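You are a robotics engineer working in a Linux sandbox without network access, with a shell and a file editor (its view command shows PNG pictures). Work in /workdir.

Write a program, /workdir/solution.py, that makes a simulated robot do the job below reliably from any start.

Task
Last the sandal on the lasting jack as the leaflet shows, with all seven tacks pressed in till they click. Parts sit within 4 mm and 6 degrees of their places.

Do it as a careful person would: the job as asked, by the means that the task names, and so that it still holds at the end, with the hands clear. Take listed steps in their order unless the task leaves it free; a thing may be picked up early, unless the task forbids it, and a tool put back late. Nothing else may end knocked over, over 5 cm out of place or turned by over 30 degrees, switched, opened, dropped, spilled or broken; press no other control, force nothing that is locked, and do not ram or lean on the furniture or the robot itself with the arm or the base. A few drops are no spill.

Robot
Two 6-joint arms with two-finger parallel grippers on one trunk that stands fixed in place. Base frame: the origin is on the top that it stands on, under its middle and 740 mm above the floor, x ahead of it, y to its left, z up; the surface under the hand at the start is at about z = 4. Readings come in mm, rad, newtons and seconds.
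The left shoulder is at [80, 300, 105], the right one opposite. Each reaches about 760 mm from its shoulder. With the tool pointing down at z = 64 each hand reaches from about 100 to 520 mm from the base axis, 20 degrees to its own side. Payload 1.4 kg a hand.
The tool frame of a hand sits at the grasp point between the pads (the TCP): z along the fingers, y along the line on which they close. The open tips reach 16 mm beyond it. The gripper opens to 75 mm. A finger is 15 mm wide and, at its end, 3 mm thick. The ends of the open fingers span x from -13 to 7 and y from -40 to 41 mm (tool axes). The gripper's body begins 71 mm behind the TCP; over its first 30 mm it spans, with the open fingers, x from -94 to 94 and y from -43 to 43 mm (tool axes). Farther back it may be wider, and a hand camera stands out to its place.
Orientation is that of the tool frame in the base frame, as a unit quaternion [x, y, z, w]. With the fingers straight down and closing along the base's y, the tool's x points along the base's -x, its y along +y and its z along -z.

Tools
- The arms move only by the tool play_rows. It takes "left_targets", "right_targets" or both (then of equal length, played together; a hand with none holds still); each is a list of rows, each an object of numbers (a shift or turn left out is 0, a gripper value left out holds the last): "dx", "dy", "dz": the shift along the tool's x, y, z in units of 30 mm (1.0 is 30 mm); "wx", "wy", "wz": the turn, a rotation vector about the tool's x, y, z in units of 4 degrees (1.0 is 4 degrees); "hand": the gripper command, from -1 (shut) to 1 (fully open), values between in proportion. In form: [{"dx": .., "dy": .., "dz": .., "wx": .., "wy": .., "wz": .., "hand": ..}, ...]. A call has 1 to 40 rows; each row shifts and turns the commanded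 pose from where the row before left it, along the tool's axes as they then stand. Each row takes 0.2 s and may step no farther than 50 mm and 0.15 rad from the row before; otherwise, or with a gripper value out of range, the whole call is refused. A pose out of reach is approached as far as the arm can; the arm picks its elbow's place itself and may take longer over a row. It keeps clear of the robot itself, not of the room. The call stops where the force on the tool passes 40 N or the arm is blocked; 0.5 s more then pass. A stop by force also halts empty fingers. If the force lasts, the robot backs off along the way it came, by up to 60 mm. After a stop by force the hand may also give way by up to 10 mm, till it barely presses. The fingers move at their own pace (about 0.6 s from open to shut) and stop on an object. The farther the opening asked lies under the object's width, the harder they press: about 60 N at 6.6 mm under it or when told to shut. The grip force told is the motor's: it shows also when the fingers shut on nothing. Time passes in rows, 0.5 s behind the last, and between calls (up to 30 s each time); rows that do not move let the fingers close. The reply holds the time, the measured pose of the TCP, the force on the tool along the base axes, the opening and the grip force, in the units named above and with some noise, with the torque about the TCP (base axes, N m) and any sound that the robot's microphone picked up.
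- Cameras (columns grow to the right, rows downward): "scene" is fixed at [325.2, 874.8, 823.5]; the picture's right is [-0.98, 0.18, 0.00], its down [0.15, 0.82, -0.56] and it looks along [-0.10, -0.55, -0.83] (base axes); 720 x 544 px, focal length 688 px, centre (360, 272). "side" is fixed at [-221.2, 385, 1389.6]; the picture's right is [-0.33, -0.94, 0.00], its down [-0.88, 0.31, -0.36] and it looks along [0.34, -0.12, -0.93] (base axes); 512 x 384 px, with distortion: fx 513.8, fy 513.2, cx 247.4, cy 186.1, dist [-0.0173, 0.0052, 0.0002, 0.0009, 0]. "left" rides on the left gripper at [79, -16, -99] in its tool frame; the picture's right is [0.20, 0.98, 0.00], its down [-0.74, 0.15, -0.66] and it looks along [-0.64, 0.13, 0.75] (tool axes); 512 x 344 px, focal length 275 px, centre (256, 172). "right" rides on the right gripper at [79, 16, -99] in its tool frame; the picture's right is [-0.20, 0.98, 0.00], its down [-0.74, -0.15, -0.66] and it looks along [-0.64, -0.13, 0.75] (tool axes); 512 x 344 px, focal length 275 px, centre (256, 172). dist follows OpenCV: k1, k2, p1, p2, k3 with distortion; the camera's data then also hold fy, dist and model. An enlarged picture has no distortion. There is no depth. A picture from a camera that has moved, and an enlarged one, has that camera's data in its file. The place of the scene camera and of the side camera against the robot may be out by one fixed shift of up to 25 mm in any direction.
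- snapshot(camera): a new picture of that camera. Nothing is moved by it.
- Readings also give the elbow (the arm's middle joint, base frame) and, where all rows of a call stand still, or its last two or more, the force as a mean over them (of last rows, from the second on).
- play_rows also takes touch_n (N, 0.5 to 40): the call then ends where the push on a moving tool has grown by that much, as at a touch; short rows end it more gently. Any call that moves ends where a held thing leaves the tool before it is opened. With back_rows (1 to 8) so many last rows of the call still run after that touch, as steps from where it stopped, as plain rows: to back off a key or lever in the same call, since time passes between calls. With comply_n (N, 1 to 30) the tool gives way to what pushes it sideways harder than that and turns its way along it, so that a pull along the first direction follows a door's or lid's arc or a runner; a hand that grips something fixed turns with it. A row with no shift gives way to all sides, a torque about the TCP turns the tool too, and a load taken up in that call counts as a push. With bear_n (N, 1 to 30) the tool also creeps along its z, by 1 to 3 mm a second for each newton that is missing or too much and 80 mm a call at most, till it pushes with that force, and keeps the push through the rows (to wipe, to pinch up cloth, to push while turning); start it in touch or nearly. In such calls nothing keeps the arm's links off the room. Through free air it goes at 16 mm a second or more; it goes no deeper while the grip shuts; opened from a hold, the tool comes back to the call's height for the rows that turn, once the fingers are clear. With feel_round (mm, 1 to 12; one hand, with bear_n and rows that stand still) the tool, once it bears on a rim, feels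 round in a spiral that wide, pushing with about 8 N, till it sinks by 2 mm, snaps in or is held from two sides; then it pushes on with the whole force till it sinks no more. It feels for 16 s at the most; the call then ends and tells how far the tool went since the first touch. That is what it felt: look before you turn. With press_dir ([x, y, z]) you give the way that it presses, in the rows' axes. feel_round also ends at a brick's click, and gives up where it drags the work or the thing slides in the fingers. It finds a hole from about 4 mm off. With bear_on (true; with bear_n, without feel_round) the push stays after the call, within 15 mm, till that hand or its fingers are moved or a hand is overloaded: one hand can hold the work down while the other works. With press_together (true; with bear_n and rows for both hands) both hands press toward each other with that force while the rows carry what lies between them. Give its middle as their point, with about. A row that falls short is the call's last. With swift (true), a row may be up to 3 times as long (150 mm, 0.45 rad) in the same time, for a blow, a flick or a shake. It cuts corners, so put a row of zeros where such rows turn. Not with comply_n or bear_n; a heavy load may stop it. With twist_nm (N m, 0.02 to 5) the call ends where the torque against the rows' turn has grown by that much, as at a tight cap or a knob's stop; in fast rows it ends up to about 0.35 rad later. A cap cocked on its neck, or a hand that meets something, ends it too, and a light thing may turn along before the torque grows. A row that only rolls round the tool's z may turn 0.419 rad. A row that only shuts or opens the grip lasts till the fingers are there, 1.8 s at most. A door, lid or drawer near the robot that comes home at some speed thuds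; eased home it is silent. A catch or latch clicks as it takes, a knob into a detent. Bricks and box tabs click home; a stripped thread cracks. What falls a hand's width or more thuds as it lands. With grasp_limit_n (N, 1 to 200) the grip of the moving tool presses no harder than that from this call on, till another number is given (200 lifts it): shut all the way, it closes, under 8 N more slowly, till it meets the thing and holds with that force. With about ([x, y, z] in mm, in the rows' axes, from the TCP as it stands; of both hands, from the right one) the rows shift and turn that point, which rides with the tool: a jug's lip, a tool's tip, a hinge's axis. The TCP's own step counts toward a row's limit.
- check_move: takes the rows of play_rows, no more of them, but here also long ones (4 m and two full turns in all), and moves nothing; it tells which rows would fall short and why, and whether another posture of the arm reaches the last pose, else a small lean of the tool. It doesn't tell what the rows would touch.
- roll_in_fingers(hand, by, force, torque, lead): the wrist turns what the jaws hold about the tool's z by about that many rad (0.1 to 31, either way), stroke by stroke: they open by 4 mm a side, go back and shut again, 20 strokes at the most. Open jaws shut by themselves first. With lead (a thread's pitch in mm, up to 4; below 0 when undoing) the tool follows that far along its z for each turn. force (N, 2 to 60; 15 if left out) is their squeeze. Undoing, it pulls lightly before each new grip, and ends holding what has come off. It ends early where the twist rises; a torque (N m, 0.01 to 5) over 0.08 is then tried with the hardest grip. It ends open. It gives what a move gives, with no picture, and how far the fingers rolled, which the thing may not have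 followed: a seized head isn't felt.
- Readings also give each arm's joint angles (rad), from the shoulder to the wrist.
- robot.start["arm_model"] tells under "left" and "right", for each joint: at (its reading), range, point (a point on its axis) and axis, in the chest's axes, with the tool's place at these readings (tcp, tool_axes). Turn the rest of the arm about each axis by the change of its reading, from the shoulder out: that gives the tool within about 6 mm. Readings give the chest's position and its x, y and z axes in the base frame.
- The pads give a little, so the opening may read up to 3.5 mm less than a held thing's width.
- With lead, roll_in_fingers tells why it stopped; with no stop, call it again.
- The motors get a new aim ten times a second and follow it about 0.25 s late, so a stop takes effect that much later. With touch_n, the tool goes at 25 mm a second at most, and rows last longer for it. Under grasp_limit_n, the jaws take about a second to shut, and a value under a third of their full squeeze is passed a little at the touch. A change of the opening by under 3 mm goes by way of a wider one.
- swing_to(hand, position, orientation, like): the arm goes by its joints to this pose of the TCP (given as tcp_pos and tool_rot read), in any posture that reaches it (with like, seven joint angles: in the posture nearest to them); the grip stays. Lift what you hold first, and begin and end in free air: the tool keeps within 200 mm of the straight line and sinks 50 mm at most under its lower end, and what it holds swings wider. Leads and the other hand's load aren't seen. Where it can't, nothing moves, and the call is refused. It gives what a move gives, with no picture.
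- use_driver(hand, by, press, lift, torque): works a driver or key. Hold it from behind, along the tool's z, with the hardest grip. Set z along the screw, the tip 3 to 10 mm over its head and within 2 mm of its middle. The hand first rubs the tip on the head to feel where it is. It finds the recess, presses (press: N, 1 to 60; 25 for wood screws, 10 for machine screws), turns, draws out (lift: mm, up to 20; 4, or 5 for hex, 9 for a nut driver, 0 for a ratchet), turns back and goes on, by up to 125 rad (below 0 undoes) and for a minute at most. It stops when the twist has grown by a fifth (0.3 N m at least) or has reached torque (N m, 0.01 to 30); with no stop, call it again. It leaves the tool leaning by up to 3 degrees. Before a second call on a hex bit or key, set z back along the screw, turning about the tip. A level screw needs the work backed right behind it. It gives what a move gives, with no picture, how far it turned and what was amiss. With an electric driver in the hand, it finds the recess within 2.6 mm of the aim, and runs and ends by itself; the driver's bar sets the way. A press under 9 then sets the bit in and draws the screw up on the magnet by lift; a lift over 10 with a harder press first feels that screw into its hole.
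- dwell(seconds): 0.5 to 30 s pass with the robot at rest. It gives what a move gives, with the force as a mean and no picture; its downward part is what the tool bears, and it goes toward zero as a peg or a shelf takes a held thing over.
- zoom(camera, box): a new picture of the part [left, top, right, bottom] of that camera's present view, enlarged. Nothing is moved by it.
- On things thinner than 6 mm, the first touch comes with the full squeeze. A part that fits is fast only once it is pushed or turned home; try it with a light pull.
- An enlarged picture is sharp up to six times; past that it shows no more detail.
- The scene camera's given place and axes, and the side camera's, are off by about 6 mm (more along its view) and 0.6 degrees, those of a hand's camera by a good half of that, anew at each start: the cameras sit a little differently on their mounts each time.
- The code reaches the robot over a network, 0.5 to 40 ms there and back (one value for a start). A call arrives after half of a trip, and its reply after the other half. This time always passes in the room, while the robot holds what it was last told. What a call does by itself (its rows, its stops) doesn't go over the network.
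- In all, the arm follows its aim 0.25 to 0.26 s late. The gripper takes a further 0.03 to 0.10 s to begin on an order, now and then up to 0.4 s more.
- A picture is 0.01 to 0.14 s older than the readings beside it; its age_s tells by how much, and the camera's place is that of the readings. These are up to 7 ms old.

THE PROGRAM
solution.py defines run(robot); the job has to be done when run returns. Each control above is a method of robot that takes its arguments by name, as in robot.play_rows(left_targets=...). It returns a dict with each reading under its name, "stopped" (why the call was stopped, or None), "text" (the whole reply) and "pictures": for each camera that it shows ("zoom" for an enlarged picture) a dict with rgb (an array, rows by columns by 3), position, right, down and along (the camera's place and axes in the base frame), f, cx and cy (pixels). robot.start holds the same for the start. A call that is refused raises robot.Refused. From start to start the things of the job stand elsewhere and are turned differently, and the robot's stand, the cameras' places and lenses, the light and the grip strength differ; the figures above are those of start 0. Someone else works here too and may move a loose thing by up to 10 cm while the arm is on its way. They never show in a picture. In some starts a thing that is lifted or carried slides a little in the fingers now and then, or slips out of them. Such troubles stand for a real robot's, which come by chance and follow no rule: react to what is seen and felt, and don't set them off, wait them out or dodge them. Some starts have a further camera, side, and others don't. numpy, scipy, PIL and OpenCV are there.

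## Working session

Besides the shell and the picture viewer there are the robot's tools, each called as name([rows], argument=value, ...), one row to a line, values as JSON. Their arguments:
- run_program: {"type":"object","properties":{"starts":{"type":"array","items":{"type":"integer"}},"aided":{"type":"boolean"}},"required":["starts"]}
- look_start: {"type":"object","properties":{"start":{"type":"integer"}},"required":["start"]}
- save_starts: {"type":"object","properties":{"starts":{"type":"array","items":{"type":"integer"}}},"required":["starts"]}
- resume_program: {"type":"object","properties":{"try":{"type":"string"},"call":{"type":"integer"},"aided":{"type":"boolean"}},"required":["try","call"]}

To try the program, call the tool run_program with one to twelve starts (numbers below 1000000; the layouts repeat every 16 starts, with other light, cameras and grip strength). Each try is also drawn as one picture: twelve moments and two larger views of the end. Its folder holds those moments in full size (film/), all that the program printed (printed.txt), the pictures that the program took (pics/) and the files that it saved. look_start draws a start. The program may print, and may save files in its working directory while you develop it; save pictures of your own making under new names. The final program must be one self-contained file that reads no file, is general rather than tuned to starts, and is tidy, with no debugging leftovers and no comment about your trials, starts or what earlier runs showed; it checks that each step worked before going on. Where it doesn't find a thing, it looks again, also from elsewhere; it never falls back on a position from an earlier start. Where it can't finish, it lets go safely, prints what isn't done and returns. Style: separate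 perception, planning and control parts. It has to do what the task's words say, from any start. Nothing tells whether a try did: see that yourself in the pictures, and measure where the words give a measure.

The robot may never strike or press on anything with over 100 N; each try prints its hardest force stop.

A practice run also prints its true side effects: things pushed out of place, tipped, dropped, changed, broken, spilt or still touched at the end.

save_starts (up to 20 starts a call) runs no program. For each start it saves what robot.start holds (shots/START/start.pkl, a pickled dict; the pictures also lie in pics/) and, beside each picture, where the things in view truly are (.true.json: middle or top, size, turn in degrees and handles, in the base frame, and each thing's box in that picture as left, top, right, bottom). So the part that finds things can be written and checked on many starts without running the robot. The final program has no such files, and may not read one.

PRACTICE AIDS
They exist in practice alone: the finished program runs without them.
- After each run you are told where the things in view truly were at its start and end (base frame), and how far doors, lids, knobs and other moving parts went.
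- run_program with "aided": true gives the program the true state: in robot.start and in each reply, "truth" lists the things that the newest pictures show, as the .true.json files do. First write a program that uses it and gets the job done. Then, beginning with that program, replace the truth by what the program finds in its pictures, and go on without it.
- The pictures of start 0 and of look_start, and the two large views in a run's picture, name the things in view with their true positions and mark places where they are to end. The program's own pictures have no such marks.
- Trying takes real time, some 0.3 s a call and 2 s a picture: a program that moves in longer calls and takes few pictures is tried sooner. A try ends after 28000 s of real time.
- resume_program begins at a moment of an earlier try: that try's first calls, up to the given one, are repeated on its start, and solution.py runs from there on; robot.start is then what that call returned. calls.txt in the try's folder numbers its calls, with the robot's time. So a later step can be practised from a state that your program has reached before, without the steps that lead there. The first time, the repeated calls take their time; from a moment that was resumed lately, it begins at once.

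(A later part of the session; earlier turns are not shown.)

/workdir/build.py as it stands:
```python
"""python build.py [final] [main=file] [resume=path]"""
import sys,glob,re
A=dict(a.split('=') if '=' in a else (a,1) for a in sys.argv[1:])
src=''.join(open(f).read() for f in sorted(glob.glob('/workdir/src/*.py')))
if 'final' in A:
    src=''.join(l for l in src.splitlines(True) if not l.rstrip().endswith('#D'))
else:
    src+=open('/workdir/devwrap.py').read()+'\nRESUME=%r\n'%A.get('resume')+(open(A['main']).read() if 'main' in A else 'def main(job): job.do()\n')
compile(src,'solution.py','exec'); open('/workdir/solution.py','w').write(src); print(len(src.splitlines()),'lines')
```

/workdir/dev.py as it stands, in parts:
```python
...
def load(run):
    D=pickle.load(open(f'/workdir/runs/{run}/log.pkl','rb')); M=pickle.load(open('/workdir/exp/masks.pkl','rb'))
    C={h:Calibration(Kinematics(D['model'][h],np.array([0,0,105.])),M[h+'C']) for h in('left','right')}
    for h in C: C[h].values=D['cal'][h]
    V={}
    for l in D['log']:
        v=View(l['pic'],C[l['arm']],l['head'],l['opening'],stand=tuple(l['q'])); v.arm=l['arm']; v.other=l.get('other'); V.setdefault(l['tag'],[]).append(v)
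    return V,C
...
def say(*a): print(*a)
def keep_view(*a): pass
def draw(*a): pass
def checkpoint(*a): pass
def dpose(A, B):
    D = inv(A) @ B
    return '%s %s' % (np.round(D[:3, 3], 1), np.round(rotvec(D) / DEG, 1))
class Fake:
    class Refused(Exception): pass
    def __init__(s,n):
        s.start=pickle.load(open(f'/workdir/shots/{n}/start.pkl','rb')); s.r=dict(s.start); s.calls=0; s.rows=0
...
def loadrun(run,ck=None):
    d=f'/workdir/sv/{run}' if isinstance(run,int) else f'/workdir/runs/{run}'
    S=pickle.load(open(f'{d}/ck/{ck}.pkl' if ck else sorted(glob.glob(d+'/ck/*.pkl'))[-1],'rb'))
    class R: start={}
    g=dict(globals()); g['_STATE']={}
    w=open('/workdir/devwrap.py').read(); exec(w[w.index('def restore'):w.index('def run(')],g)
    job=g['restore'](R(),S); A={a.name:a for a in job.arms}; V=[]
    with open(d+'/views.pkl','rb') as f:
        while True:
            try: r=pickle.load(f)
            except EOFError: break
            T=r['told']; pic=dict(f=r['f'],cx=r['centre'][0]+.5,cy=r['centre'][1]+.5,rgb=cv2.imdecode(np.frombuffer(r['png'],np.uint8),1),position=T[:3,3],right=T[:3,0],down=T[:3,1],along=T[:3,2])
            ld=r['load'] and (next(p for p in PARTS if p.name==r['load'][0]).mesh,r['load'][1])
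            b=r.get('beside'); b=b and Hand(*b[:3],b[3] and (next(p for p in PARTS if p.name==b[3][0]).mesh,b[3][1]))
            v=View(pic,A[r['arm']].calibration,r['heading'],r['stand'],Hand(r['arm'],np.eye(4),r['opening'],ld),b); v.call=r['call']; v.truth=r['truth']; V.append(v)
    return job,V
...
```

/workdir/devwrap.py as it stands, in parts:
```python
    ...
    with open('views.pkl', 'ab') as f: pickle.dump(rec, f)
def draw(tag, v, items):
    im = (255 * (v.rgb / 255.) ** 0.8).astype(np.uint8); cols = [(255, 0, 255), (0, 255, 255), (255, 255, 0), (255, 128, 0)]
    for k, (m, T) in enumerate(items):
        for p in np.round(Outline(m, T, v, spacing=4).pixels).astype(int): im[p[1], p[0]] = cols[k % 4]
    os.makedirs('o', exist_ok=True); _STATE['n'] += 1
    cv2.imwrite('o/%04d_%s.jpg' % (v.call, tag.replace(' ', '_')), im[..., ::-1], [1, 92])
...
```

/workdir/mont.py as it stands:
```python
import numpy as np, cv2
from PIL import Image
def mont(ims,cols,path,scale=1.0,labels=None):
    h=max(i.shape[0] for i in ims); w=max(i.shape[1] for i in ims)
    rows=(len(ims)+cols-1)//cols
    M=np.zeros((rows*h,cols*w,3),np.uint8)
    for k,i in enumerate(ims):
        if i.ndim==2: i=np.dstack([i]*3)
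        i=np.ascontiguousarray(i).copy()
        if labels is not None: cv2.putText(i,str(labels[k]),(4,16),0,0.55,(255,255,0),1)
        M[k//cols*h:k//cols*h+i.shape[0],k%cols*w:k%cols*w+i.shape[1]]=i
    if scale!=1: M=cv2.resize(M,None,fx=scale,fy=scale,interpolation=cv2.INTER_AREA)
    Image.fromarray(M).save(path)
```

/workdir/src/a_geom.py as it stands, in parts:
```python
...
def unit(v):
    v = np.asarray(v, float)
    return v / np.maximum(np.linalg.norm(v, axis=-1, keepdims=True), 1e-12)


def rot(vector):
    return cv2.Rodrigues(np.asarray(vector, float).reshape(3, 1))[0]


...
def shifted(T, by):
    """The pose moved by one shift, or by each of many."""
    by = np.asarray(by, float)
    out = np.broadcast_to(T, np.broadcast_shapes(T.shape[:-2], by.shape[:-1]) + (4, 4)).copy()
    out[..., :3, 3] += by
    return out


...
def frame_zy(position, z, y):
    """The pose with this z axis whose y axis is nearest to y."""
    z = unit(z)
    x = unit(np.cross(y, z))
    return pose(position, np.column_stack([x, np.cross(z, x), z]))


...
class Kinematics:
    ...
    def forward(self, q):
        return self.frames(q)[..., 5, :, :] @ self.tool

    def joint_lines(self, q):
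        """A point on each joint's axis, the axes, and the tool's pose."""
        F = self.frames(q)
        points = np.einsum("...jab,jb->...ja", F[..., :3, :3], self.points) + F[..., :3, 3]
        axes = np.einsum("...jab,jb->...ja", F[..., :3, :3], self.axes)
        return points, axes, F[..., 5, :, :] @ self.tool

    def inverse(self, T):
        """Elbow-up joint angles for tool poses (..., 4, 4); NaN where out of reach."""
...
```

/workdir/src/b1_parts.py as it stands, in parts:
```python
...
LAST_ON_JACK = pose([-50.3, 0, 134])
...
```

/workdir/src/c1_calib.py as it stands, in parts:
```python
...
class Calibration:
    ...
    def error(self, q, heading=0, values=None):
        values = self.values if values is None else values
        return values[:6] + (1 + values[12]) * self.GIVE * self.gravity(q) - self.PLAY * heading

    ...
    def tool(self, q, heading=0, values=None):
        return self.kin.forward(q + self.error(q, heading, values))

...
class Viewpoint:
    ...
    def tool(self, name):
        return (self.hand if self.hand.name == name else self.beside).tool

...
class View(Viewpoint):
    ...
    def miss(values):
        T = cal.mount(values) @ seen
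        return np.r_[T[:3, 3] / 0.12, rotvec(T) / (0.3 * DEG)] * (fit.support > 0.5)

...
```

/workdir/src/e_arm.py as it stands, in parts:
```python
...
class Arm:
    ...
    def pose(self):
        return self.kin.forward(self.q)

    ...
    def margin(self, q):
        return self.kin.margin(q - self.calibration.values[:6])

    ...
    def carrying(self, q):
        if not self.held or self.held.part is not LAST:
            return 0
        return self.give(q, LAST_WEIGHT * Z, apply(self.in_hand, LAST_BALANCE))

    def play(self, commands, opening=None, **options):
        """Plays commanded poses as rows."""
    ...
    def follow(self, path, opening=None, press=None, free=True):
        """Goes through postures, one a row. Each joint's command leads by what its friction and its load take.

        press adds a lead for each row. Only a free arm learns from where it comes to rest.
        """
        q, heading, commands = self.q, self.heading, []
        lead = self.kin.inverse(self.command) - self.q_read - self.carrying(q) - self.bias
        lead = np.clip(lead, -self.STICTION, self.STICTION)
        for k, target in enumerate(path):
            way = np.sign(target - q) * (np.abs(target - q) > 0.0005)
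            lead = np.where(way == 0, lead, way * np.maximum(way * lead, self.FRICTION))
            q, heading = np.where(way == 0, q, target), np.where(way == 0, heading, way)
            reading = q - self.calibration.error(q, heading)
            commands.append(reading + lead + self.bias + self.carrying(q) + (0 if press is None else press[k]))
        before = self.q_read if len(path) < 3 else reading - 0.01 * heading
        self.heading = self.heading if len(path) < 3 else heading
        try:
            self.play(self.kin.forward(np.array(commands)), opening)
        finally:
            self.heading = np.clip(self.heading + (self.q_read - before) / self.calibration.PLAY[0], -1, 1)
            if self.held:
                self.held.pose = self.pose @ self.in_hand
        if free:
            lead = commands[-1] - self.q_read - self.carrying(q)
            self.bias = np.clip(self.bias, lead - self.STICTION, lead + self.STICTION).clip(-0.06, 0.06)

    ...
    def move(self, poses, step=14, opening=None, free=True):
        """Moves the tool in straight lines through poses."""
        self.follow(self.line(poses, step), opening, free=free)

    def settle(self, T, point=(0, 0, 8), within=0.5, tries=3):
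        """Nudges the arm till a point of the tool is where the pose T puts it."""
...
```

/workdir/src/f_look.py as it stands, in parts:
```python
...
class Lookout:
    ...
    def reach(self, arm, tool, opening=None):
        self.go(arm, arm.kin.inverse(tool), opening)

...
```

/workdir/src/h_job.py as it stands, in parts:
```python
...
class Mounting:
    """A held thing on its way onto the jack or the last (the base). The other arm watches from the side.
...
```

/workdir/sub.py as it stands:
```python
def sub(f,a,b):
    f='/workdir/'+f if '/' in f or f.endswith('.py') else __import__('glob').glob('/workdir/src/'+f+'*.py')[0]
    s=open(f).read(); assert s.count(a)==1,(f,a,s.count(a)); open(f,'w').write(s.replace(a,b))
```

resume_program(try="018_start2", call=97)

```text
start 2: the program ran to its end; ended at 280 s after 79 calls; force stops 0; side effects: jack last is still touched; picture: runs/019_start2/film.png
truly, at the start (base frame, mm): flat-soled last middle [423.0, 127.0, 56.0], turned -90.0 degrees; punched insole middle [413.0, -143.0, 15.0], turned -90.0 degrees; short shank middle [499.0, -163.0, 1.0], turned -156.0 degrees; pink vamp strap middle [367.0, 88.0, 17.0], turned 22.0 degrees; glitter toe band middle [125.0, -108.0, 16.0], turned 66.0 degrees; gold heel piece middle [145.0, 32.0, 14.0], turned -105.0 degrees; lasting tack middle [346.0, -87.0, 6.0], turned 18.0 degrees; lasting tack middle [210.0, -99.0, 6.0], turned 26.0 degrees; lasting tack middle [181.0, 302.0, 6.0], turned -167.0 degrees; lasting tack middle [510.0, 169.0, 6.0], turned -107.0 degrees; lasting tack middle [518.0, -29.0, 6.0], turned 117.0 degrees; lasting tack middle [189.0, 106.0, 6.0], turned 90.0 degrees; lasting tack middle [332.0, 315.0,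 6.0], turned -172.0 degrees; jewel stud middle [438.0, -394.0, 22.0], turned 0.0 degrees; bent shank middle [258.0, -372.0, 35.0], turned 0.0 degrees; tall silver strap middle [470.0, -462.0, 34.0], turned 0.0 degrees
truly, at the end (base frame, mm): flat-soled last middle [277.0, -28.0, 143.0], turned -91.0 degrees; punched insole middle [413.0, -143.0, 15.0], turned -90.0 degrees; short shank middle [499.0, -163.0, 1.0], turned -156.0 degrees; pink vamp strap middle [367.0, 88.0, 17.0], turned 22.0 degrees; glitter toe band middle [125.0, -108.0, 16.0], turned 66.0 degrees; gold heel piece middle [145.0, 32.0, 14.0], turned -105.0 degrees; lasting tack middle [346.0, -87.0, 6.0], turned 18.0 degrees; lasting tack middle [210.0, -99.0, 6.0], turned 26.0 degrees; lasting tack middle [181.0, 302.0, 6.0], turned -167.0 degrees; lasting tack middle [510.0, 169.0, 6.0], turned -107.0 degrees; lasting tack middle [518.0, -29.0, 6.0], turned 117.0 degrees; lasting tack middle [189.0, 106.0, 6.0], turned 90.0 degrees; lasting tack middle [332.0, 315.0, 6.0], turned -172.0 degrees; bent shank middle [258.0, -372.0, 35.0], turned 0.0 degrees; lasting leaflet middle [649.0, 14.0, 133.0], turned -90.0 degrees; left footbed middle [311.0, -454.0, 33.0], turned 0.0 degrees
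```

```bash
cd /workdir; ./lg
```

```text
/workdir/runs/019_start2
  99    0s cpu  1|   measured 0.63 0.57 | 0.86 1.24 base [-0.1  0.4  1.8] [-0.  -0.5 -0.1] held [-0.   0.1  0.1] [-0.1 -0.   0. ]
 101    0s cpu  1|   measured 0.62 0.57 | 0.79 1.23 base [-0.3 -0.4  0.5] [-0.1 -0.1 -0.2] held [-0.  0.  0.] [-0.  0.  0.]
 109  209s cpu  1| 0 0 [[0.1, 1.3, 37.4], [1.6, 0.7, 36.4], [1.0, 1.0, 36.5], [2.6, 1.3, 35.1]]
 117  217s cpu  1| -1.5 0 [[-1.9, -0.7, 37.6], [0.6, -1.6, 34.7], [-0.6, 0.5, 31.7], [-0.7, 0.7, 30.1]]
 125  226s cpu  1| 1.5 0 [[1.4, 0.9, 38.0], [2.9, -1.3, 35.7], [1.8, 1.1, 35.2], [3.8, 0.0, 35.0]]
 133  235s cpu  2| -3 0 [[-2.9, 0.7, 39.6], [-3.0, 1.2, 35.2], [-1.1, 0.5, 33.3], [-0.7, 0.6, 30.9]]
 141  243s cpu  2| 3 0 [[2.1, -1.3, 37.4], [3.8, 1.3, 35.0], [3.6, 1.2, 34.9], [4.9, 1.8, 35.0]]
 149  252s cpu  2| 0 1.5 [[0.7, 2.2, 38.7], [0.4, 1.0, 36.8], [0.9, 2.6, 34.9], [2.3, 2.8, 34.8]]
 157  261s cpu  2| 0 -1.5 [[-1.8, -1.0, 39.0], [1.0, -3.5, 35.1], [-0.6, -0.8, 33.2], [0.4, 0.0, 29.9]]
 165  270s cpu  2| 0 3 [[0.3, 4.3, 37.8], [1.3, 2.8, 35.8], [0.1, 4.4, 34.6], [3.1, 3.9, 34.6]]
 173  278s cpu  2| 0 -3 [[-0.7, -1.9, 37.9], [2.4, -5.4, 34.7], [0.2, -0.6, 34.1], [1.5, -0.8, 33.1]]
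 176  280s cpu  2|   measured 0.63 0.57 | 0.56 1.25 base [-1.9  1.5  2. ] [-0.2  0.4 -0.2] held [-1.8  0.9 -2.2] [-0.9 -0.5  0.6]
 176  280s cpu  2| CHECKPOINT end
 176  280s cpu  2| real 78.39477968215942
```

```bash
cd /workdir; python - <<'E'
from sub import sub
sub('e_','''        before = self.q_read if len(path) < 3''','''        servo = dict(arm=self.name, before=self.q_read, old=self.kin.inverse(self.command), commands=np.array(commands), target=path[-1] - self.calibration.error(path[-1], heading), bias=self.bias, carrying=self.carrying(q), free=free, press=press)  #D
        before = self.q_read if len(path) < 3''')
sub('e_','''        if free:
            lead = commands''','''        keep_servo(dict(servo, after=self.q_read))  #D
        if free:
            lead = commands''')
sub('devwrap.py','def draw(tag',"def keep_servo(d):\n    with open('servo.pkl', 'ab') as f: pickle.dump(dict(d, call=_STATE['calls']), f)\ndef draw(tag")
sub('dev.py','def draw(*a): pass',"def draw(*a): pass\ndef keep_servo(*a): pass\ndef servo(run):\n    o=[]\n    with open(glob.glob(f'/workdir/runs/{run}*/servo.pkl')[-1],'rb') as f:\n        while True:\n            try: o.append(pickle.load(f))\n            except EOFError: return o")
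E
cat > exp/m3.py <<'E'
def main(job):
    arm=job.arms[0]
    m = Mounting(job, arm, LAST_ON_JACK, [(-19.5, 0, 61), (19.5, 0, 61), (60, 0, 100)], 75)
    for dx,dy in ((0,0),(-1.5,0),(1.5,0),(0,1.5),(0,-1.5)):
        T=shifted(LAST_ON_JACK,(dx,dy,20))
        arm.move([m.tool(shifted(T,42*Z))],4); arm.move([m.tool(shifted(T,38*Z))],4); m.settle(shifted(T,38*Z),0.4)
        out=[m.miss(LAST_ON_JACK)[0].round(1).tolist()]
        for z in (35.5,33,30.5):
            arm.move([m.tool(shifted(T,z*Z))],3,free=False); out.append(m.miss(LAST_ON_JACK)[0].round(1).tolist())
        say(dx,dy,out)
    for k in range(5):
        arm.play([arm.command]); say('still',arm.q_read*1000)
E
python build.py main=exp/m3.py resume=/workdir/runs/018_start2/ck/0097.pkl
```

```text
2607 lines
```

resume_program(try="018_start2", call=97)

```text
start 2: the program ran to its end; ended at 246 s after 42 calls; force stops 0; side effects: jack last is still touched; picture: runs/020_start2/film.png
truly, at the start (base frame, mm): flat-soled last middle [423.0, 127.0, 56.0], turned -90.0 degrees; punched insole middle [413.0, -143.0, 15.0], turned -90.0 degrees; short shank middle [499.0, -163.0, 1.0], turned -156.0 degrees; pink vamp strap middle [367.0, 88.0, 17.0], turned 22.0 degrees; glitter toe band middle [125.0, -108.0, 16.0], turned 66.0 degrees; gold heel piece middle [145.0, 32.0, 14.0], turned -105.0 degrees; lasting tack middle [346.0, -87.0, 6.0], turned 18.0 degrees; lasting tack middle [210.0, -99.0, 6.0], turned 26.0 degrees; lasting tack middle [181.0, 302.0, 6.0], turned -167.0 degrees; lasting tack middle [510.0, 169.0, 6.0], turned -107.0 degrees; lasting tack middle [518.0, -29.0, 6.0], turned 117.0 degrees; lasting tack middle [189.0, 106.0, 6.0], turned 90.0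 degrees; lasting tack middle [332.0, 315.0, 6.0], turned -172.0 degrees; jewel stud middle [438.0, -394.0, 22.0], turned 0.0 degrees; bent shank middle [258.0, -372.0, 35.0], turned 0.0 degrees; tall silver strap middle [470.0, -462.0, 34.0], turned 0.0 degrees
truly, at the end (base frame, mm): flat-soled last middle [274.0, -31.0, 148.0], turned -90.0 degrees; punched insole middle [413.0, -143.0, 15.0], turned -90.0 degrees; short shank middle [499.0, -163.0, 1.0], turned -156.0 degrees; pink vamp strap middle [367.0, 88.0, 17.0], turned 22.0 degrees; glitter toe band middle [125.0, -108.0, 16.0], turned 66.0 degrees; gold heel piece middle [145.0, 32.0, 14.0], turned -105.0 degrees; lasting tack middle [346.0, -87.0, 6.0], turned 18.0 degrees; lasting tack middle [210.0, -99.0, 6.0], turned 26.0 degrees; lasting tack middle [181.0, 302.0, 6.0], turned -167.0 degrees; lasting tack middle [510.0, 169.0, 6.0], turned -107.0 degrees; lasting tack middle [518.0, -29.0, 6.0], turned 117.0 degrees; lasting tack middle [189.0, 106.0, 6.0], turned 90.0 degrees; lasting tack middle [332.0, 315.0, 6.0], turned -172.0 degrees; bent shank middle [258.0, -372.0, 35.0], turned 0.0 degrees; lasting leaflet middle [649.0, 14.0, 133.0], turned -90.0 degrees; left footbed middle [311.0, -454.0, 33.0], turned 0.0 degrees
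```

```bash
cd /workdir; ./lg; python - <<'E'
from dev import *
np.set_printoptions(precision=1,linewidth=220,formatter={'float':lambda x:'%5.1f'%x})
S=servo('020')
print(S[0]['carrying']*1e3,S[0]['bias']*1e3,S[-1]['bias']*1e3)
for s in S[:30]:
    print(len(s['commands']),'want',(s['target']-s['before'])*1e3,'miss',(s['after']-s['target'])*1e3,'lead',(s['commands'][-1]-s['after']-s['carrying'])*1e3)
E
```

```text
/workdir/runs/020_start2
 102  207s cpu  1| 0 0 [[-0.3, 0.2, 58.4], [-0.9, 0.1, 53.7], [0.1, -0.3, 52.6], [0.0, 0.0, 48.7]]
 110  216s cpu  1| -1.5 0 [[-1.5, 0.4, 58.5], [-1.2, -2.1, 53.8], [-0.3, 0.5, 52.7], [-2.3, 1.8, 49.4]]
 118  225s cpu  1| 1.5 0 [[2.3, -3.4, 57.2], [1.4, 1.1, 56.2], [3.2, -1.2, 52.7], [1.1, 0.3, 51.0]]
 126  233s cpu  1| 0 1.5 [[0.8, -0.3, 56.5], [1.8, 1.9, 54.0], [0.1, 2.9, 53.0], [1.4, -0.7, 51.4]]
 134  242s cpu  1| 0 -1.5 [[0.0, -0.9, 58.8], [0.5, -1.0, 56.1], [0.0, -0.4, 53.2], [1.1, -3.0, 50.1]]
 135  243s cpu  1| still [ 732.4   -25.82 1778.47  836.67  999.39 -663.16]
 136  244s cpu  1| still [ 732.4   -25.82 1778.47  836.67  999.39 -663.16]
 137  244s cpu  1| still [ 732.4   -25.82 1778.47  836.67  999.39 -663.16]
 138  245s cpu  1| still [ 732.4   -25.82 1778.47  836.67  999.39 -663.16]
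 139  246s cpu  1| still [ 732.4   -25.82 1778.47  836.67  999.39 -663.16]
 139  246s cpu  1| CHECKPOINT end
 139  246s cpu  1| real 35.7805061340332
[ -0.2 -17.9 -18.1 -44.5 -28.6   0.2] [  0.0   0.8 -11.6  -3.8  -0.1   1.4] [  0.0   1.0 -13.9  -5.2  -6.0   1.4]
8 want [  5.0   7.9 -89.0  80.2   9.5   8.8] miss [  3.8   3.1  -2.1   3.1   6.3   6.4] lead [  0.9   2.6 -14.9  -1.6  -1.4  -0.1]
3 want [ -7.9  -5.0  19.6 -19.1  -6.2  -6.6] miss [  1.7   3.8  -6.8   6.8   5.2   1.0] lead [ -6.4  -8.3   0.4 -15.7 -10.6  -4.8]
3 want [ -1.6  -4.7  17.6 -16.8  -5.2  -0.9] miss [ -2.7  -5.0  12.8  -9.6  -0.9   0.2] lead [ -3.4  -3.2 -12.3  -6.2  -9.7  -4.9]
2 want [  7.0   4.6  -2.1  -0.4   0.9  -0.1] miss [  6.0  -1.1   1.8  -1.4   9.3   0.4] lead [ -0.8   7.0 -15.6  -4.4  -5.9  -5.1]
3 want [-10.1   0.4   8.8  -8.6  -9.3  -0.3] miss [  2.9   0.6   5.7  -4.9   4.5  -1.5] lead [ -8.1   6.0  -9.1  -7.0 -11.3  -3.2]
6 want [ -7.0  -0.1 -52.2  53.2  -6.7  -2.6] miss [  0.2   2.0   2.8  -1.5   4.6   1.2] lead [ -8.1   4.1 -16.6  -0.1 -15.0  -4.7]
3 want [ -0.1  -3.8  14.6 -14.5  -4.6  -1.1] miss [ -3.9   0.0   4.9  -6.6  -5.8  -1.1] lead [ -4.0  -4.0  -8.3  -5.4  -9.1  -3.6]
1 want [  5.1  -4.4   2.2  -0.2   0.0  -0.0] miss [  8.0  -3.0  11.4   0.8   1.6  -0.2] lead [ -2.8  -1.5 -14.8  -6.2 -10.4  -3.3]
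3 want [-11.4   3.4 -12.0  -0.2   0.0  -0.0] miss [ -1.0   1.5   3.7  -3.7  -1.2   1.1] lead [ -4.2   4.1 -18.6  -3.3  -9.1  -4.5]
1 want [  0.0  -4.2  -0.0  -0.2   0.0  -0.0] miss [ -1.2  -1.7  -0.9   0.9  -1.6  -1.8] lead [ -3.0  -2.8 -17.7  -4.5  -7.4  -2.7]
4 want [  8.6   8.0   1.4  -0.9   7.1   2.6] miss [  5.8  -4.2  10.9  -8.4   5.2   9.0] lead [ -0.9  10.1 -15.7  -3.3  -5.9  -2.6]
3 want [ -9.9   3.4  -0.2  -1.6  -5.1  -9.2] miss [ -0.1   3.0  -0.7  -4.8  -1.4   4.6] lead [ -5.1   6.3 -14.7  -6.9  -9.8  -8.5]
3 want [  0.2  -4.0  11.3  -5.1   1.4  -4.5] miss [ -1.8  -0.1   4.3  -5.0   4.4  -3.9] lead [ -3.4  -3.9  -8.7  -6.9  -5.3  -3.7]
6 want [ 13.0  10.6 -59.6  46.2  -0.6  11.3] miss [  7.6  -4.8   9.6  -5.0  -0.2   5.9] lead [ -2.7  10.3 -24.3   3.5 -10.8   0.2]
4 want [-11.7   3.3   7.9 -11.0   0.3  -6.2] miss [  2.3   3.3  -4.7   1.5  -1.4   1.6] lead [ -7.5   6.7  -5.4 -12.2  -9.7  -5.0]
1 want [ -3.2  -2.2   3.1  -0.1   0.0  -0.0] miss [  0.3   2.6   0.4  -5.1  -0.5   0.7] lead [ -7.7  -6.4  -5.8  -7.3  -9.0  -5.7]
1 want [ -0.7  -6.2   4.7  -0.2   0.0  -0.0] miss [ -2.1   1.7  -2.8   1.3   0.6  -1.0] lead [ -5.7  -8.0  -3.0  -8.5  -9.7  -4.7]
1 want [  6.7  -1.1   1.8  -0.1   0.0  -0.0] miss [  6.9  -7.4  10.7  -3.5  -2.8  -0.9] lead [ -1.7  -0.6 -13.7  -5.0  -6.9  -3.8]
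4 want [-10.1   8.5  -2.4  -3.8   4.1  -0.3] miss [ -0.6  -0.0  -2.4  -0.4   3.8   1.1] lead [ -4.1   6.2 -14.6 -10.1  -4.9  -4.6]
4 want [  4.9  -1.1  13.0  -9.6  -3.8  -1.0] miss [  3.5  -2.0   4.5  -5.2  -5.2  -1.5] lead [  1.5  -2.2 -11.2  -5.5  -5.7  -2.7]
4 want [ -7.6   1.7   6.1  -4.7   5.2   1.9] miss [ -1.2  -0.6  -1.0  -0.5   3.1   6.3] lead [ -3.7   6.4  -6.3  -9.8  -4.2  -0.2]
6 want [ -6.0   5.8 -50.4  50.8  -7.0 -13.9] miss [ -1.1   6.4  -3.9   3.0  -3.6   1.7] lead [ -3.9  -0.2 -13.3  -3.3  -7.3  -5.1]
3 want [  5.4  -8.2  21.4 -19.0   3.7  -1.6] miss [  4.2   3.8  -4.5  -0.6  -0.4   0.4] lead [  1.0  -8.0  -2.3 -10.1  -0.9  -5.3]
1 want [ -8.7  -4.3   5.2  -0.1   0.0  -0.0] miss [  0.1  -2.0   5.7  -4.2  -0.0   0.5] lead [ -5.3  -5.9  -8.1  -5.8  -0.9  -5.8]
1 want [  0.0  -1.1  -1.5  -0.2   0.0  -0.0] miss [  1.2  -0.5  -3.0   1.5   2.8   1.8] lead [ -6.4  -5.3 -13.5  -7.3  -3.7  -7.6]
1 want [  4.1   1.8   1.3  -0.1   0.0  -0.0] miss [  6.1   2.2   2.3   1.1   0.8  -1.9] lead [ -0.9   4.0  -8.4  -8.3  -4.7  -5.7]
3 want [-11.1  -0.2   5.1  -7.3  -3.2  -0.7] miss [  0.9   3.7   3.2  -7.6  -5.1  -2.9] lead [ -6.1   0.5  -9.3  -3.1  -5.6  -2.7]
3 want [ -0.9  -4.8   7.5  -2.3   5.1   3.4] miss [ -0.5   4.0  -4.0  -1.0   5.4   4.5] lead [ -5.5  -8.2  -2.1  -9.4  -6.2   1.7]
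3 want [  4.8  -4.6  14.6  -8.9  -5.4  -4.7] miss [  4.9  -3.9   1.1   1.5  -5.2  -2.1] lead [  0.2  -4.1  -3.4 -12.2  -5.9  -1.8]
5 want [  1.1  -1.8 -40.7  40.6   8.5   8.4] miss [  4.6  -4.1   7.3  -4.8  -0.3   0.5] lead [  0.6  -0.1 -23.9   4.4  -0.9   5.7]
```

```bash
cd /workdir; cat > exp/m3.py <<'E'
def main(job):
    L,R=job.arms
    L.move([shifted(L.pose,30*Z)],8)
    out=[]
    def joints(a): return np.array(_STATE['reply'][a.name+'_joint angles'])[[0,1,3,4,5,6]]
    tool=frame_zy([330,-200,170],[0.5,0.4,-0.75],[0.6,-0.8,0])
    if R.margin(R.kin.inverse(tool))<0.1: tool=tool@pose(rotation=rot(Z*math.pi))
    job.reach(R,tool)
    for a,js in ((R,range(6)),(L,(1,2,3))):
        c=a.kin.inverse(a.command)
        for j in js:
            for d in [1]*13+[-1]*22+[1]*9:
                c[j]+=d*0.0018
                a.play([a.kin.forward(c)]); out.append((a.name,j,c.copy(),joints(a),a.q_read))
    pickle.dump(out,open('steps.pkl','wb'))
E
python build.py main=exp/m3.py resume=/workdir/runs/018_start2/ck/0097.pkl
```

```text
2610 lines
```

resume_program(try="018_start2", call=97)

```text
start 2: the program ran to its end; ended at 493 s after 398 calls; force stops 0; side effects: jack last is still touched; picture: runs/021_start2/film.png
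truly, at the start (base frame, mm): flat-soled last middle [423.0, 127.0, 56.0], turned -90.0 degrees; punched insole middle [413.0, -143.0, 15.0], turned -90.0 degrees; short shank middle [499.0, -163.0, 1.0], turned -156.0 degrees; pink vamp strap middle [367.0, 88.0, 17.0], turned 22.0 degrees; glitter toe band middle [125.0, -108.0, 16.0], turned 66.0 degrees; gold heel piece middle [145.0, 32.0, 14.0], turned -105.0 degrees; lasting tack middle [346.0, -87.0, 6.0], turned 18.0 degrees; lasting tack middle [210.0, -99.0, 6.0], turned 26.0 degrees; lasting tack middle [181.0, 302.0, 6.0], turned -167.0 degrees; lasting tack middle [510.0, 169.0, 6.0], turned -107.0 degrees; lasting tack middle [518.0, -29.0, 6.0], turned 117.0 degrees; lasting tack middle [189.0, 106.0, 6.0], turned 90.0 degrees; lasting tack middle [332.0, 315.0, 6.0], turned -172.0 degrees; jewel stud middle [438.0, -394.0, 22.0], turned 0.0 degrees; bent shank middle [258.0, -372.0, 35.0], turned 0.0 degrees; tall silver strap middle [470.0, -462.0, 34.0], turned 0.0 degrees
truly, at the end (base frame, mm): flat-soled last middle [278.0, -28.0, 173.0], turned -91.0 degrees; punched insole middle [413.0, -143.0, 15.0], turned -90.0 degrees; short shank middle [499.0, -163.0, 1.0], turned -156.0 degrees; pink vamp strap middle [367.0, 88.0, 17.0], turned 22.0 degrees; glitter toe band middle [125.0, -108.0, 16.0], turned 66.0 degrees; gold heel piece middle [145.0, 32.0, 14.0], turned -105.0 degrees; lasting tack middle [210.0, -99.0, 6.0], turned 26.0 degrees; lasting tack middle [181.0, 302.0, 6.0], turned -167.0 degrees; lasting tack middle [510.0, 169.0, 6.0], turned -107.0 degrees; lasting tack middle [518.0, -29.0, 6.0], turned 117.0 degrees; lasting tack middle [189.0, 106.0, 6.0], turned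 90.0 degrees; lasting tack middle [332.0, 315.0, 6.0], turned -172.0 degrees; bent shank middle [258.0, -372.0, 35.0], turned 0.0 degrees; jewel stud middle [438.0, -394.0, 22.0], turned 0.0 degrees; left footbed middle [311.0, -454.0, 33.0], turned 0.0 degrees; tall silver strap middle [470.0, -462.0, 34.0], turned 0.0 degrees
```

```bash
cd /workdir; ./lg; python - <<'E'
from dev import *
D=pickle.load(open(glob.glob('runs/021*/steps.pkl')[0],'rb'))
for n in range(0,len(D),44):
    d=D[n:n+44]; j=d[0][1]; c=np.array([x[2] for x in d]); q=np.array([x[3] for x in d]); r=np.array([x[4] for x in d])
    print(d[0][0],'J',j+1,'lead0 %.1f'%((c-q)[0,j]*1e3),' '.join('%d'%round(v) for v in (q[:,j]-q[0,j])*1e3),'| others ptp',np.ptp(q,axis=0)*1e3)
q=np.array([x[3] for x in D]); r=np.array([x[4] for x in D]); print((q-r)[:264].mean(0)*1e3,(q-r)[:264].std(0)*1e3,(q-r)[264:].mean(0)*1e3)
E
```

```text
/workdir/runs/021_start2
 495  493s cpu  3| CHECKPOINT end
 495  493s cpu  3| real 235.07550859451294
right J 1 lead0 -1.8 0 2 2 4 2 5 5 7 10 16 17 17 17 17 16 17 16 12 14 14 12 5 5 4 2 -2 0 -2 -2 -2 -5 -5 -10 -14 -14 -14 -9 -12 -9 -9 -9 -9 -7 -3 | others ptp [31.  3.  2.  5. 12. 11.]
right J 2 lead0 -0.1 0 0 0 0 3 3 7 7 7 17 17 17 17 17 17 17 17 17 16 16 14 7 7 7 7 7 7 2 2 0 -5 -5 -5 -5 -7 -7 -7 -7 -7 -7 -7 -7 -7 -7 | others ptp [11. 24.  7. 10.  8.  5.]
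right J 3 lead0 1.6 0 6 7 7 7 7 13 14 16 16 18 18 18 18 18 16 16 13 13 13 13 13 11 9 4 4 2 0 -5 -10 -12 -12 -14 -14 -15 -15 -15 -14 -14 -8 -7 -5 -5 -1 | others ptp [ 7.  9. 33.  6.  9.  2.]
right J 4 lead0 -0.4 0 0 0 0 9 9 9 9 9 9 19 19 19 19 21 21 14 14 14 14 12 12 3 5 3 3 -2 -2 -2 -14 -14 -14 -12 -11 -12 -12 -12 -12 -12 -12 -12 -4 -4 -4 | others ptp [ 5.  4.  9. 35.  9.  5.]
right J 5 lead0 -1.2 0 0 0 0 0 0 12 12 12 12 12 25 23 23 23 25 21 16 16 16 16 16 7 5 5 5 5 5 -5 -5 -7 -7 -7 -7 -14 -14 -14 -14 -14 -7 -7 -7 -7 -7 | others ptp [ 9.  5.  7. 10. 39.  6.]
right J 6 lead0 1.4 0 4 4 4 4 4 7 9 9 14 14 19 19 19 19 19 19 19 12 11 11 11 11 2 2 2 2 2 2 -7 -7 -7 -7 -7 -14 -14 -14 -14 -14 -7 -7 -7 -5 2 | others ptp [ 7.  4.  7.  8.  9. 33.]
left J 2 lead0 -14.4 0 0 4 2 2 4 4 7 14 14 14 12 16 16 16 16 14 16 16 16 16 16 9 6 6 6 2 2 2 2 2 -7 -7 -8 -7 -8 -7 -8 -8 -7 -8 -7 -7 -7 | others ptp [ 5. 24. 14. 14.  7.  2.]
left J 3 lead0 -25.9 0 0 7 7 9 10 10 14 16 24 24 24 23 24 23 23 23 19 14 14 14 14 12 7 5 4 4 0 -3 -3 -3 -5 -5 -14 -14 -14 -10 -9 -2 -3 -2 4 4 4 | others ptp [ 5.  9. 38. 12.  7.  4.]
left J 4 lead0 -48.7 0 0 -2 -2 0 0 0 9 9 9 9 9 9 9 9 11 11 11 11 12 12 2 2 2 2 2 2 2 2 2 -2 0 -3 -7 -7 -7 -7 -7 -2 -2 -2 -2 2 2 | others ptp [ 7.  4. 14. 19.  7.  4.]
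[-0.12 -0.12  0.04  0.21 -0.15 -0.08] [0.92 0.9  1.05 1.2  1.37 1.06] [ 0.29  0.21 -0.01 -0.08  0.38  0.  ]
```

```bash
cd /workdir; python - <<'E'
from dev import *
D=pickle.load(open(glob.glob('runs/021*/steps.pkl')[0],'rb'))
for n in (44,176,220):
    d=D[n:n+44]; j=d[0][1]; c=np.array([x[2] for x in d]); q=np.array([x[3] for x in d]); r=np.array([x[4] for x in d])
    print('stepping J',j+1)
    for k in range(6): print('  J%d q-c'%(k+1),''.join('%4d'%round(v) for v in (q[:,k]-c[:,k])*1e3))
q=np.array([x[3] for x in D])[:264]
for k in range(6):
    u,cn=np.unique(np.round(q[:,k]*1e3).astype(int),return_counts=True); print(k+1,dict(zip(u.tolist(),cn.tolist())))
E
```

```text
stepping J 2
  J1 q-c    1  -1  -3   1   2   2   4   4   4   4   6   6   6   6   6   6   6   6   6   4   4   8   6   6   6   4   4   2   6   2   2   4   6   6   4   4   2   6   4   4   2   4   4   4
  J2 q-c    0  -2  -4  -5  -4  -6  -4  -6  -7   1  -1  -3  -5  -3  -1   1   3   4   5   7   7   2   3   5   7   9  11   7   9   9   6   8   9  11  11   9   7   6   4   2   0  -2  -3  -5
  J3 q-c   -3  -1   0   0   2   2   2   2   2   0  -1  -1  -1  -1  -1  -1  -1  -1  -1   0  -1   2   2   0   0  -1  -1  -3  -3  -3  -3  -3  -3  -3  -5  -5  -5  -3  -3  -3  -3  -3   0   0
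  J4 q-c    4   2   2   2   2   2   0   0  -2   2   0   0   0   0   0   0   2   2   0   0   0  -3  -3  -3   0   2   2   2   2   4   4   4   4   4   7   7   7   5   7   7   4   4   2   2
  J5 q-c    0   0   0   0   3   3   3   3   3   1   3   3   3   3   3   3   3   3   1   1   1   7   5   7   7   7   7   5   5   3   7   7   7   7   7   7   7   8   7   7   7   7   7   7
  J6 q-c    0   0   0   0   0   0   0   0   0   0   4   4   4   4   4   4   4   4   4   4   4   4   4   4   4   4   4   5   4   4   4   4   4   4   4   4   4   4   4   4   2   4   4   4
stepping J 5
  J1 q-c    1   2   2   1   1  -3   2   4   1   1   1   4   2   4   4   6   4   2   2   2   4   4   4   2   2   4   6   6   4   2   2   4   4   4   2   2   2   2   1   6   6   4   2   2
  J2 q-c    0   0   0   2   0   0   2   0   2   2   2   0   2   2   2   0   2   2   2   2   2   2   5   5   5   5   0   2   4   4   2   4   2   2   5   4   4   4   4   4   4   4   4   4
  J3 q-c    0   0   0   0   0   0  -1  -1  -1  -1  -1  -1  -1  -1  -1  -1  -1  -1  -1  -1  -1  -1  -1  -1  -1  -1   0   0  -3  -3  -3  -3  -3  -3  -7  -5  -5  -5  -5  -5  -5  -5  -3  -3
  J4 q-c   -2  -2  -2  -2  -2  -2   0   0   0   0   0  -2  -2  -2  -2  -2  -2  -2  -2  -2  -2  -2   2   2   2   2  -3  -2   5   5   4   2   2   2   7   5   5   5   7   5   5   5   5   5
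  J5 q-c    1  -1  -2  -4  -6  -8   2   1  -1  -3  -5   6   3   4   6  10   8   5   6   8  10  12   5   4   6   8  10  12   3   5   5   7   9  10   5   3   2   0  -2   3   1   0  -2  -4
  J6 q-c    0   0   0   0   0  -2   0   0  -2  -2  -2   4   2   2   2   4   0   2   2   4   4   4   2   2   2   2   4   4   0   0   0   0   0   0   0   0   0   0   0   0  -2   0   0   0
stepping J 6
  J1 q-c    2   2   2   2   2   2   4   6   6   6   6   6   6   6   6   2   2   2   2  -1  -1  -1   2  -1   1   1  -1   4   2   1   1   1   1   2   2   2   2   2   2   4   4   4   6   2
  J2 q-c    4   4   4   4   4   4   4   4   4   4   4   0   0   0   0   0   0   0   0   0   0   0   0   0   0   0   0   0   0   0   2   2   2   0   2   0   0   0   0   0   0   0   0   2
  J3 q-c   -3  -3  -3  -3  -5  -5  -5  -5  -5  -5  -5   2   2   2   2   2   2   2   2   2   2   2   2   2   0   0   0   0   0   0   0   0   0   0   0   0   0   0   0   0   0   0   0  -1
  J4 q-c    5   5   5   5   5   5   5   5   5   5   5  -3  -3  -3  -3  -2  -2  -2   0   0   0   0  -2  -2   0   0   0  -2  -2   0   0   0   0   0   0   0   0   0   0   0   0   0   0   2
  J5 q-c   -4  -2  -2  -2  -2  -2   0   1   1   5   5   3   3   3   3   3   3   3   0  -2  -2  -2   5  -2  -2  -2  -2   3   3   3   3   3   3   3   3   3   3   3   3   5   5   5   5   3
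  J6 q-c   -1   1  -1  -3  -5  -6  -5  -5  -7  -4  -5  -2  -4  -2   0   1   3   5   0   1   2   4   6  -1   1   2   4   6   8   1   2   4   6   8   3   1  -1  -3  -5   1  -1  -3  -3   2
1 {260: 3, 262: 1, 264: 1, 265: 5, 267: 3, 269: 10, 271: 32, 272: 78, 274: 70, 276: 40, 278: 3, 279: 4, 281: 1, 284: 1, 286: 2, 288: 2, 290: 3, 291: 5}
2 {-356: 11, -354: 6, -351: 60, -349: 112, -347: 44, -346: 10, -342: 9, -335: 1, -333: 2, -332: 9}
3 {2011: 3, 2012: 4, 2014: 2, 2016: 1, 2018: 1, 2019: 2, 2021: 23, 2023: 56, 2025: 75, 2026: 45, 2028: 24, 2030: 5, 2032: 1, 2033: 4, 2035: 1, 2037: 1, 2039: 6, 2040: 1, 2042: 4, 2044: 5}
4 {768: 3, 770: 8, 771: 1, 777: 8, 778: 38, 780: 62, 782: 64, 784: 25, 785: 29, 787: 8, 791: 6, 794: 2, 796: 4, 801: 4, 803: 2}
5 {1300: 5, 1307: 14, 1309: 19, 1311: 11, 1312: 26, 1314: 93, 1316: 39, 1318: 33, 1319: 7, 1321: 1, 1326: 5, 1330: 5, 1335: 1, 1337: 3, 1339: 2}
6 {-344: 5, -337: 8, -335: 1, -332: 12, -330: 54, -328: 54, -326: 100, -325: 10, -323: 3, -321: 3, -319: 4, -318: 1, -316: 2, -311: 7}
```

```bash
cd /workdir; python - <<'E'
from dev import *
job,V=loadrun('018_start2','0097')
D=pickle.load(open(glob.glob('runs/021*/steps.pkl')[0],'rb'))
for n in range(0,len(D),44):
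    d=D[n:n+44]; j=d[0][1]; r=np.array([x[4] for x in d]); kin=job.arms[d[0][0]=='right'].kin
    P=kin.forward(r)[:,:3,3]; pts,ax,T=kin.joint_lines(r[0]); lev=np.cross(ax[j],T[:3,3]-pts[j]); u=unit(lev)
    dP=np.diff(P,axis=0); al=dP@u; ac=np.linalg.norm(dP-np.outer(al,u),axis=1)
    print(d[0][0],j+1,lev.round(),'along',' '.join('%.1f'%v for v in al[:30])); print('    across rms %.2f'%np.sqrt((ac**2).mean()),' '.join('%.1f'%v for v in ac[:30]))
E
```

```text
right 1 [-108.  279.    0.] along 0.6 -0.0 0.3 1.2 1.0 0.0 0.5 0.9 0.4 0.1 0.4 0.2 0.0 -0.5 0.5 -0.5 -1.0 0.2 -0.3 -0.4 -1.6 0.0 -0.5 -0.9 -0.4 0.2 -0.4 0.0 -0.3 -0.9
    across rms 0.26 0.2 0.1 0.4 0.6 0.5 0.0 0.2 0.2 0.2 0.0 0.8 0.1 0.0 0.1 0.4 0.2 0.1 0.1 0.1 0.1 0.2 0.0 0.1 0.1 0.5 0.3 0.1 0.0 0.1 0.2
right 2 [  72.   20. -277.] along 0.2 0.6 0.0 1.8 0.0 0.7 0.0 0.0 2.5 -0.1 0.0 -0.1 0.1 -0.1 -0.0 -0.0 0.0 -1.1 0.1 -0.1 -1.4 -0.4 0.0 0.0 -0.5 -0.0 -2.2 0.2 -0.2 -1.9
    across rms 0.51 0.2 0.6 1.0 0.8 0.0 0.9 0.0 0.1 0.1 0.4 0.0 0.2 0.0 0.3 0.0 0.2 0.0 0.9 0.6 0.4 0.3 0.8 0.2 0.6 0.2 0.0 0.9 0.7 0.6 0.8
right 3 [-165.  -46. -371.] along 2.7 -0.1 1.2 0.1 0.6 1.3 0.7 0.7 0.0 1.8 0.0 -0.0 0.0 -0.0 -0.4 0.0 -1.7 0.1 0.0 -0.1 -0.9 -0.5 -0.8 -2.0 0.0 -0.3 -1.0 -1.8 -1.4 -0.4
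    across rms 0.62 1.0 1.2 1.7 1.1 0.6 0.7 1.0 1.0 0.1 0.3 0.1 0.1 0.0 0.9 0.5 0.0 0.0 0.2 0.3 0.2 0.4 0.2 0.3 0.5 0.1 1.0 0.6 0.7 0.9 0.8
right 4 [-202.  -56. -121.] along 0.2 -0.0 0.1 1.4 -0.0 0.2 1.0 0.0 -0.0 2.2 0.1 0.1 -0.0 -0.1 -0.6 -1.3 0.0 -0.1 0.0 -0.5 0.1 -1.8 0.0 -0.0 -0.0 -1.4 -0.1 -0.4 -0.8 -0.1
    across rms 0.48 0.7 0.0 0.5 0.4 0.1 0.3 0.9 0.1 0.2 0.6 0.4 0.6 0.1 0.3 0.2 0.1 0.0 0.1 0.0 0.5 0.2 0.8 0.9 0.4 0.4 0.4 0.3 0.2 0.9 0.5
right 5 [  62. -154.  -22.] along -0.3 0.0 0.4 0.0 1.0 0.3 -0.0 0.7 0.0 0.0 0.6 0.8 -0.5 0.0 -0.6 -0.1 -0.4 0.0 0.3 -0.7 -0.0 -1.7 0.6 0.3 -0.7 -0.3 -0.3 -1.2 0.3 0.1
    across rms 0.29 0.0 0.0 0.1 0.0 0.2 0.3 0.1 0.1 0.0 0.0 0.7 0.2 0.1 0.0 0.3 0.0 0.2 0.1 0.2 0.3 0.1 0.9 0.1 0.3 0.2 0.6 0.2 0.7 0.1 0.4
right 6 [-28.  34.  -1.] along 0.1 0.0 0.0 -0.1 -0.0 0.1 0.4 -0.1 0.1 0.0 0.2 -0.3 0.0 0.0 -1.0 0.1 -0.1 0.3 -0.6 0.1 0.0 -0.3 -0.4 0.5 -0.0 -0.2 0.3 -0.5 -0.6 0.3
    across rms 0.16 0.1 0.0 0.0 0.1 0.1 0.1 0.1 0.1 0.1 0.0 0.3 0.1 0.1 0.0 0.3 0.0 0.1 0.2 0.3 0.1 0.0 0.4 0.3 0.2 0.0 0.1 0.3 0.2 0.1 0.0
left 2 [  70.  -56. -335.] along 0.1 1.4 0.7 0.1 0.2 0.0 2.6 1.7 0.0 0.3 0.8 1.0 -0.8 0.0 -0.0 -0.3 0.3 0.0 -0.0 -0.5 -0.3 -2.2 -0.9 -0.0 0.0 -1.1 -0.6 -0.2 0.1 -1.4
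    across rms 0.61 0.3 0.1 0.9 0.4 0.8 0.0 0.7 0.5 0.2 0.4 0.6 1.1 0.9 0.0 0.3 0.9 0.8 0.5 0.5 0.7 0.8 0.5 0.5 0.4 0.0 1.0 0.3 0.4 0.1 0.7
left 3 [-129.  115. -339.] along 0.8 1.9 0.3 0.0 2.2 0.1 0.7 0.4 2.5 -0.0 0.0 0.2 -0.0 -0.0 0.0 -0.1 -0.8 -1.2 -1.0 0.1 -0.2 -0.4 -0.9 -0.7 -0.5 -0.3 -1.2 -1.3 -0.0 -0.0
    across rms 0.53 0.8 0.4 0.3 0.0 0.3 0.2 0.4 0.3 0.4 0.3 0.1 0.4 0.3 0.0 0.0 0.7 0.3 0.2 1.1 0.0 0.4 0.5 0.6 0.7 0.4 1.1 0.6 1.4 0.4 0.1
left 4 [-161.  140.  -88.] along -0.0 0.5 0.0 2.0 -0.3 0.0 1.7 0.1 -0.1 -0.0 0.1 0.2 0.1 -0.2 0.3 -0.3 0.0 -1.9 -0.0 0.1 -1.5 0.1 -0.1 0.0 -0.8 -0.0 -0.1 -0.7 0.0 -0.9
    across rms 0.62 0.1 1.5 1.1 1.3 0.9 0.1 0.5 0.6 0.1 0.7 0.6 0.6 1.1 0.4 0.5 0.4 0.0 1.0 0.7 0.6 0.8 0.3 0.2 0.0 0.5 0.2 0.3 0.8 0.0 0.8
```

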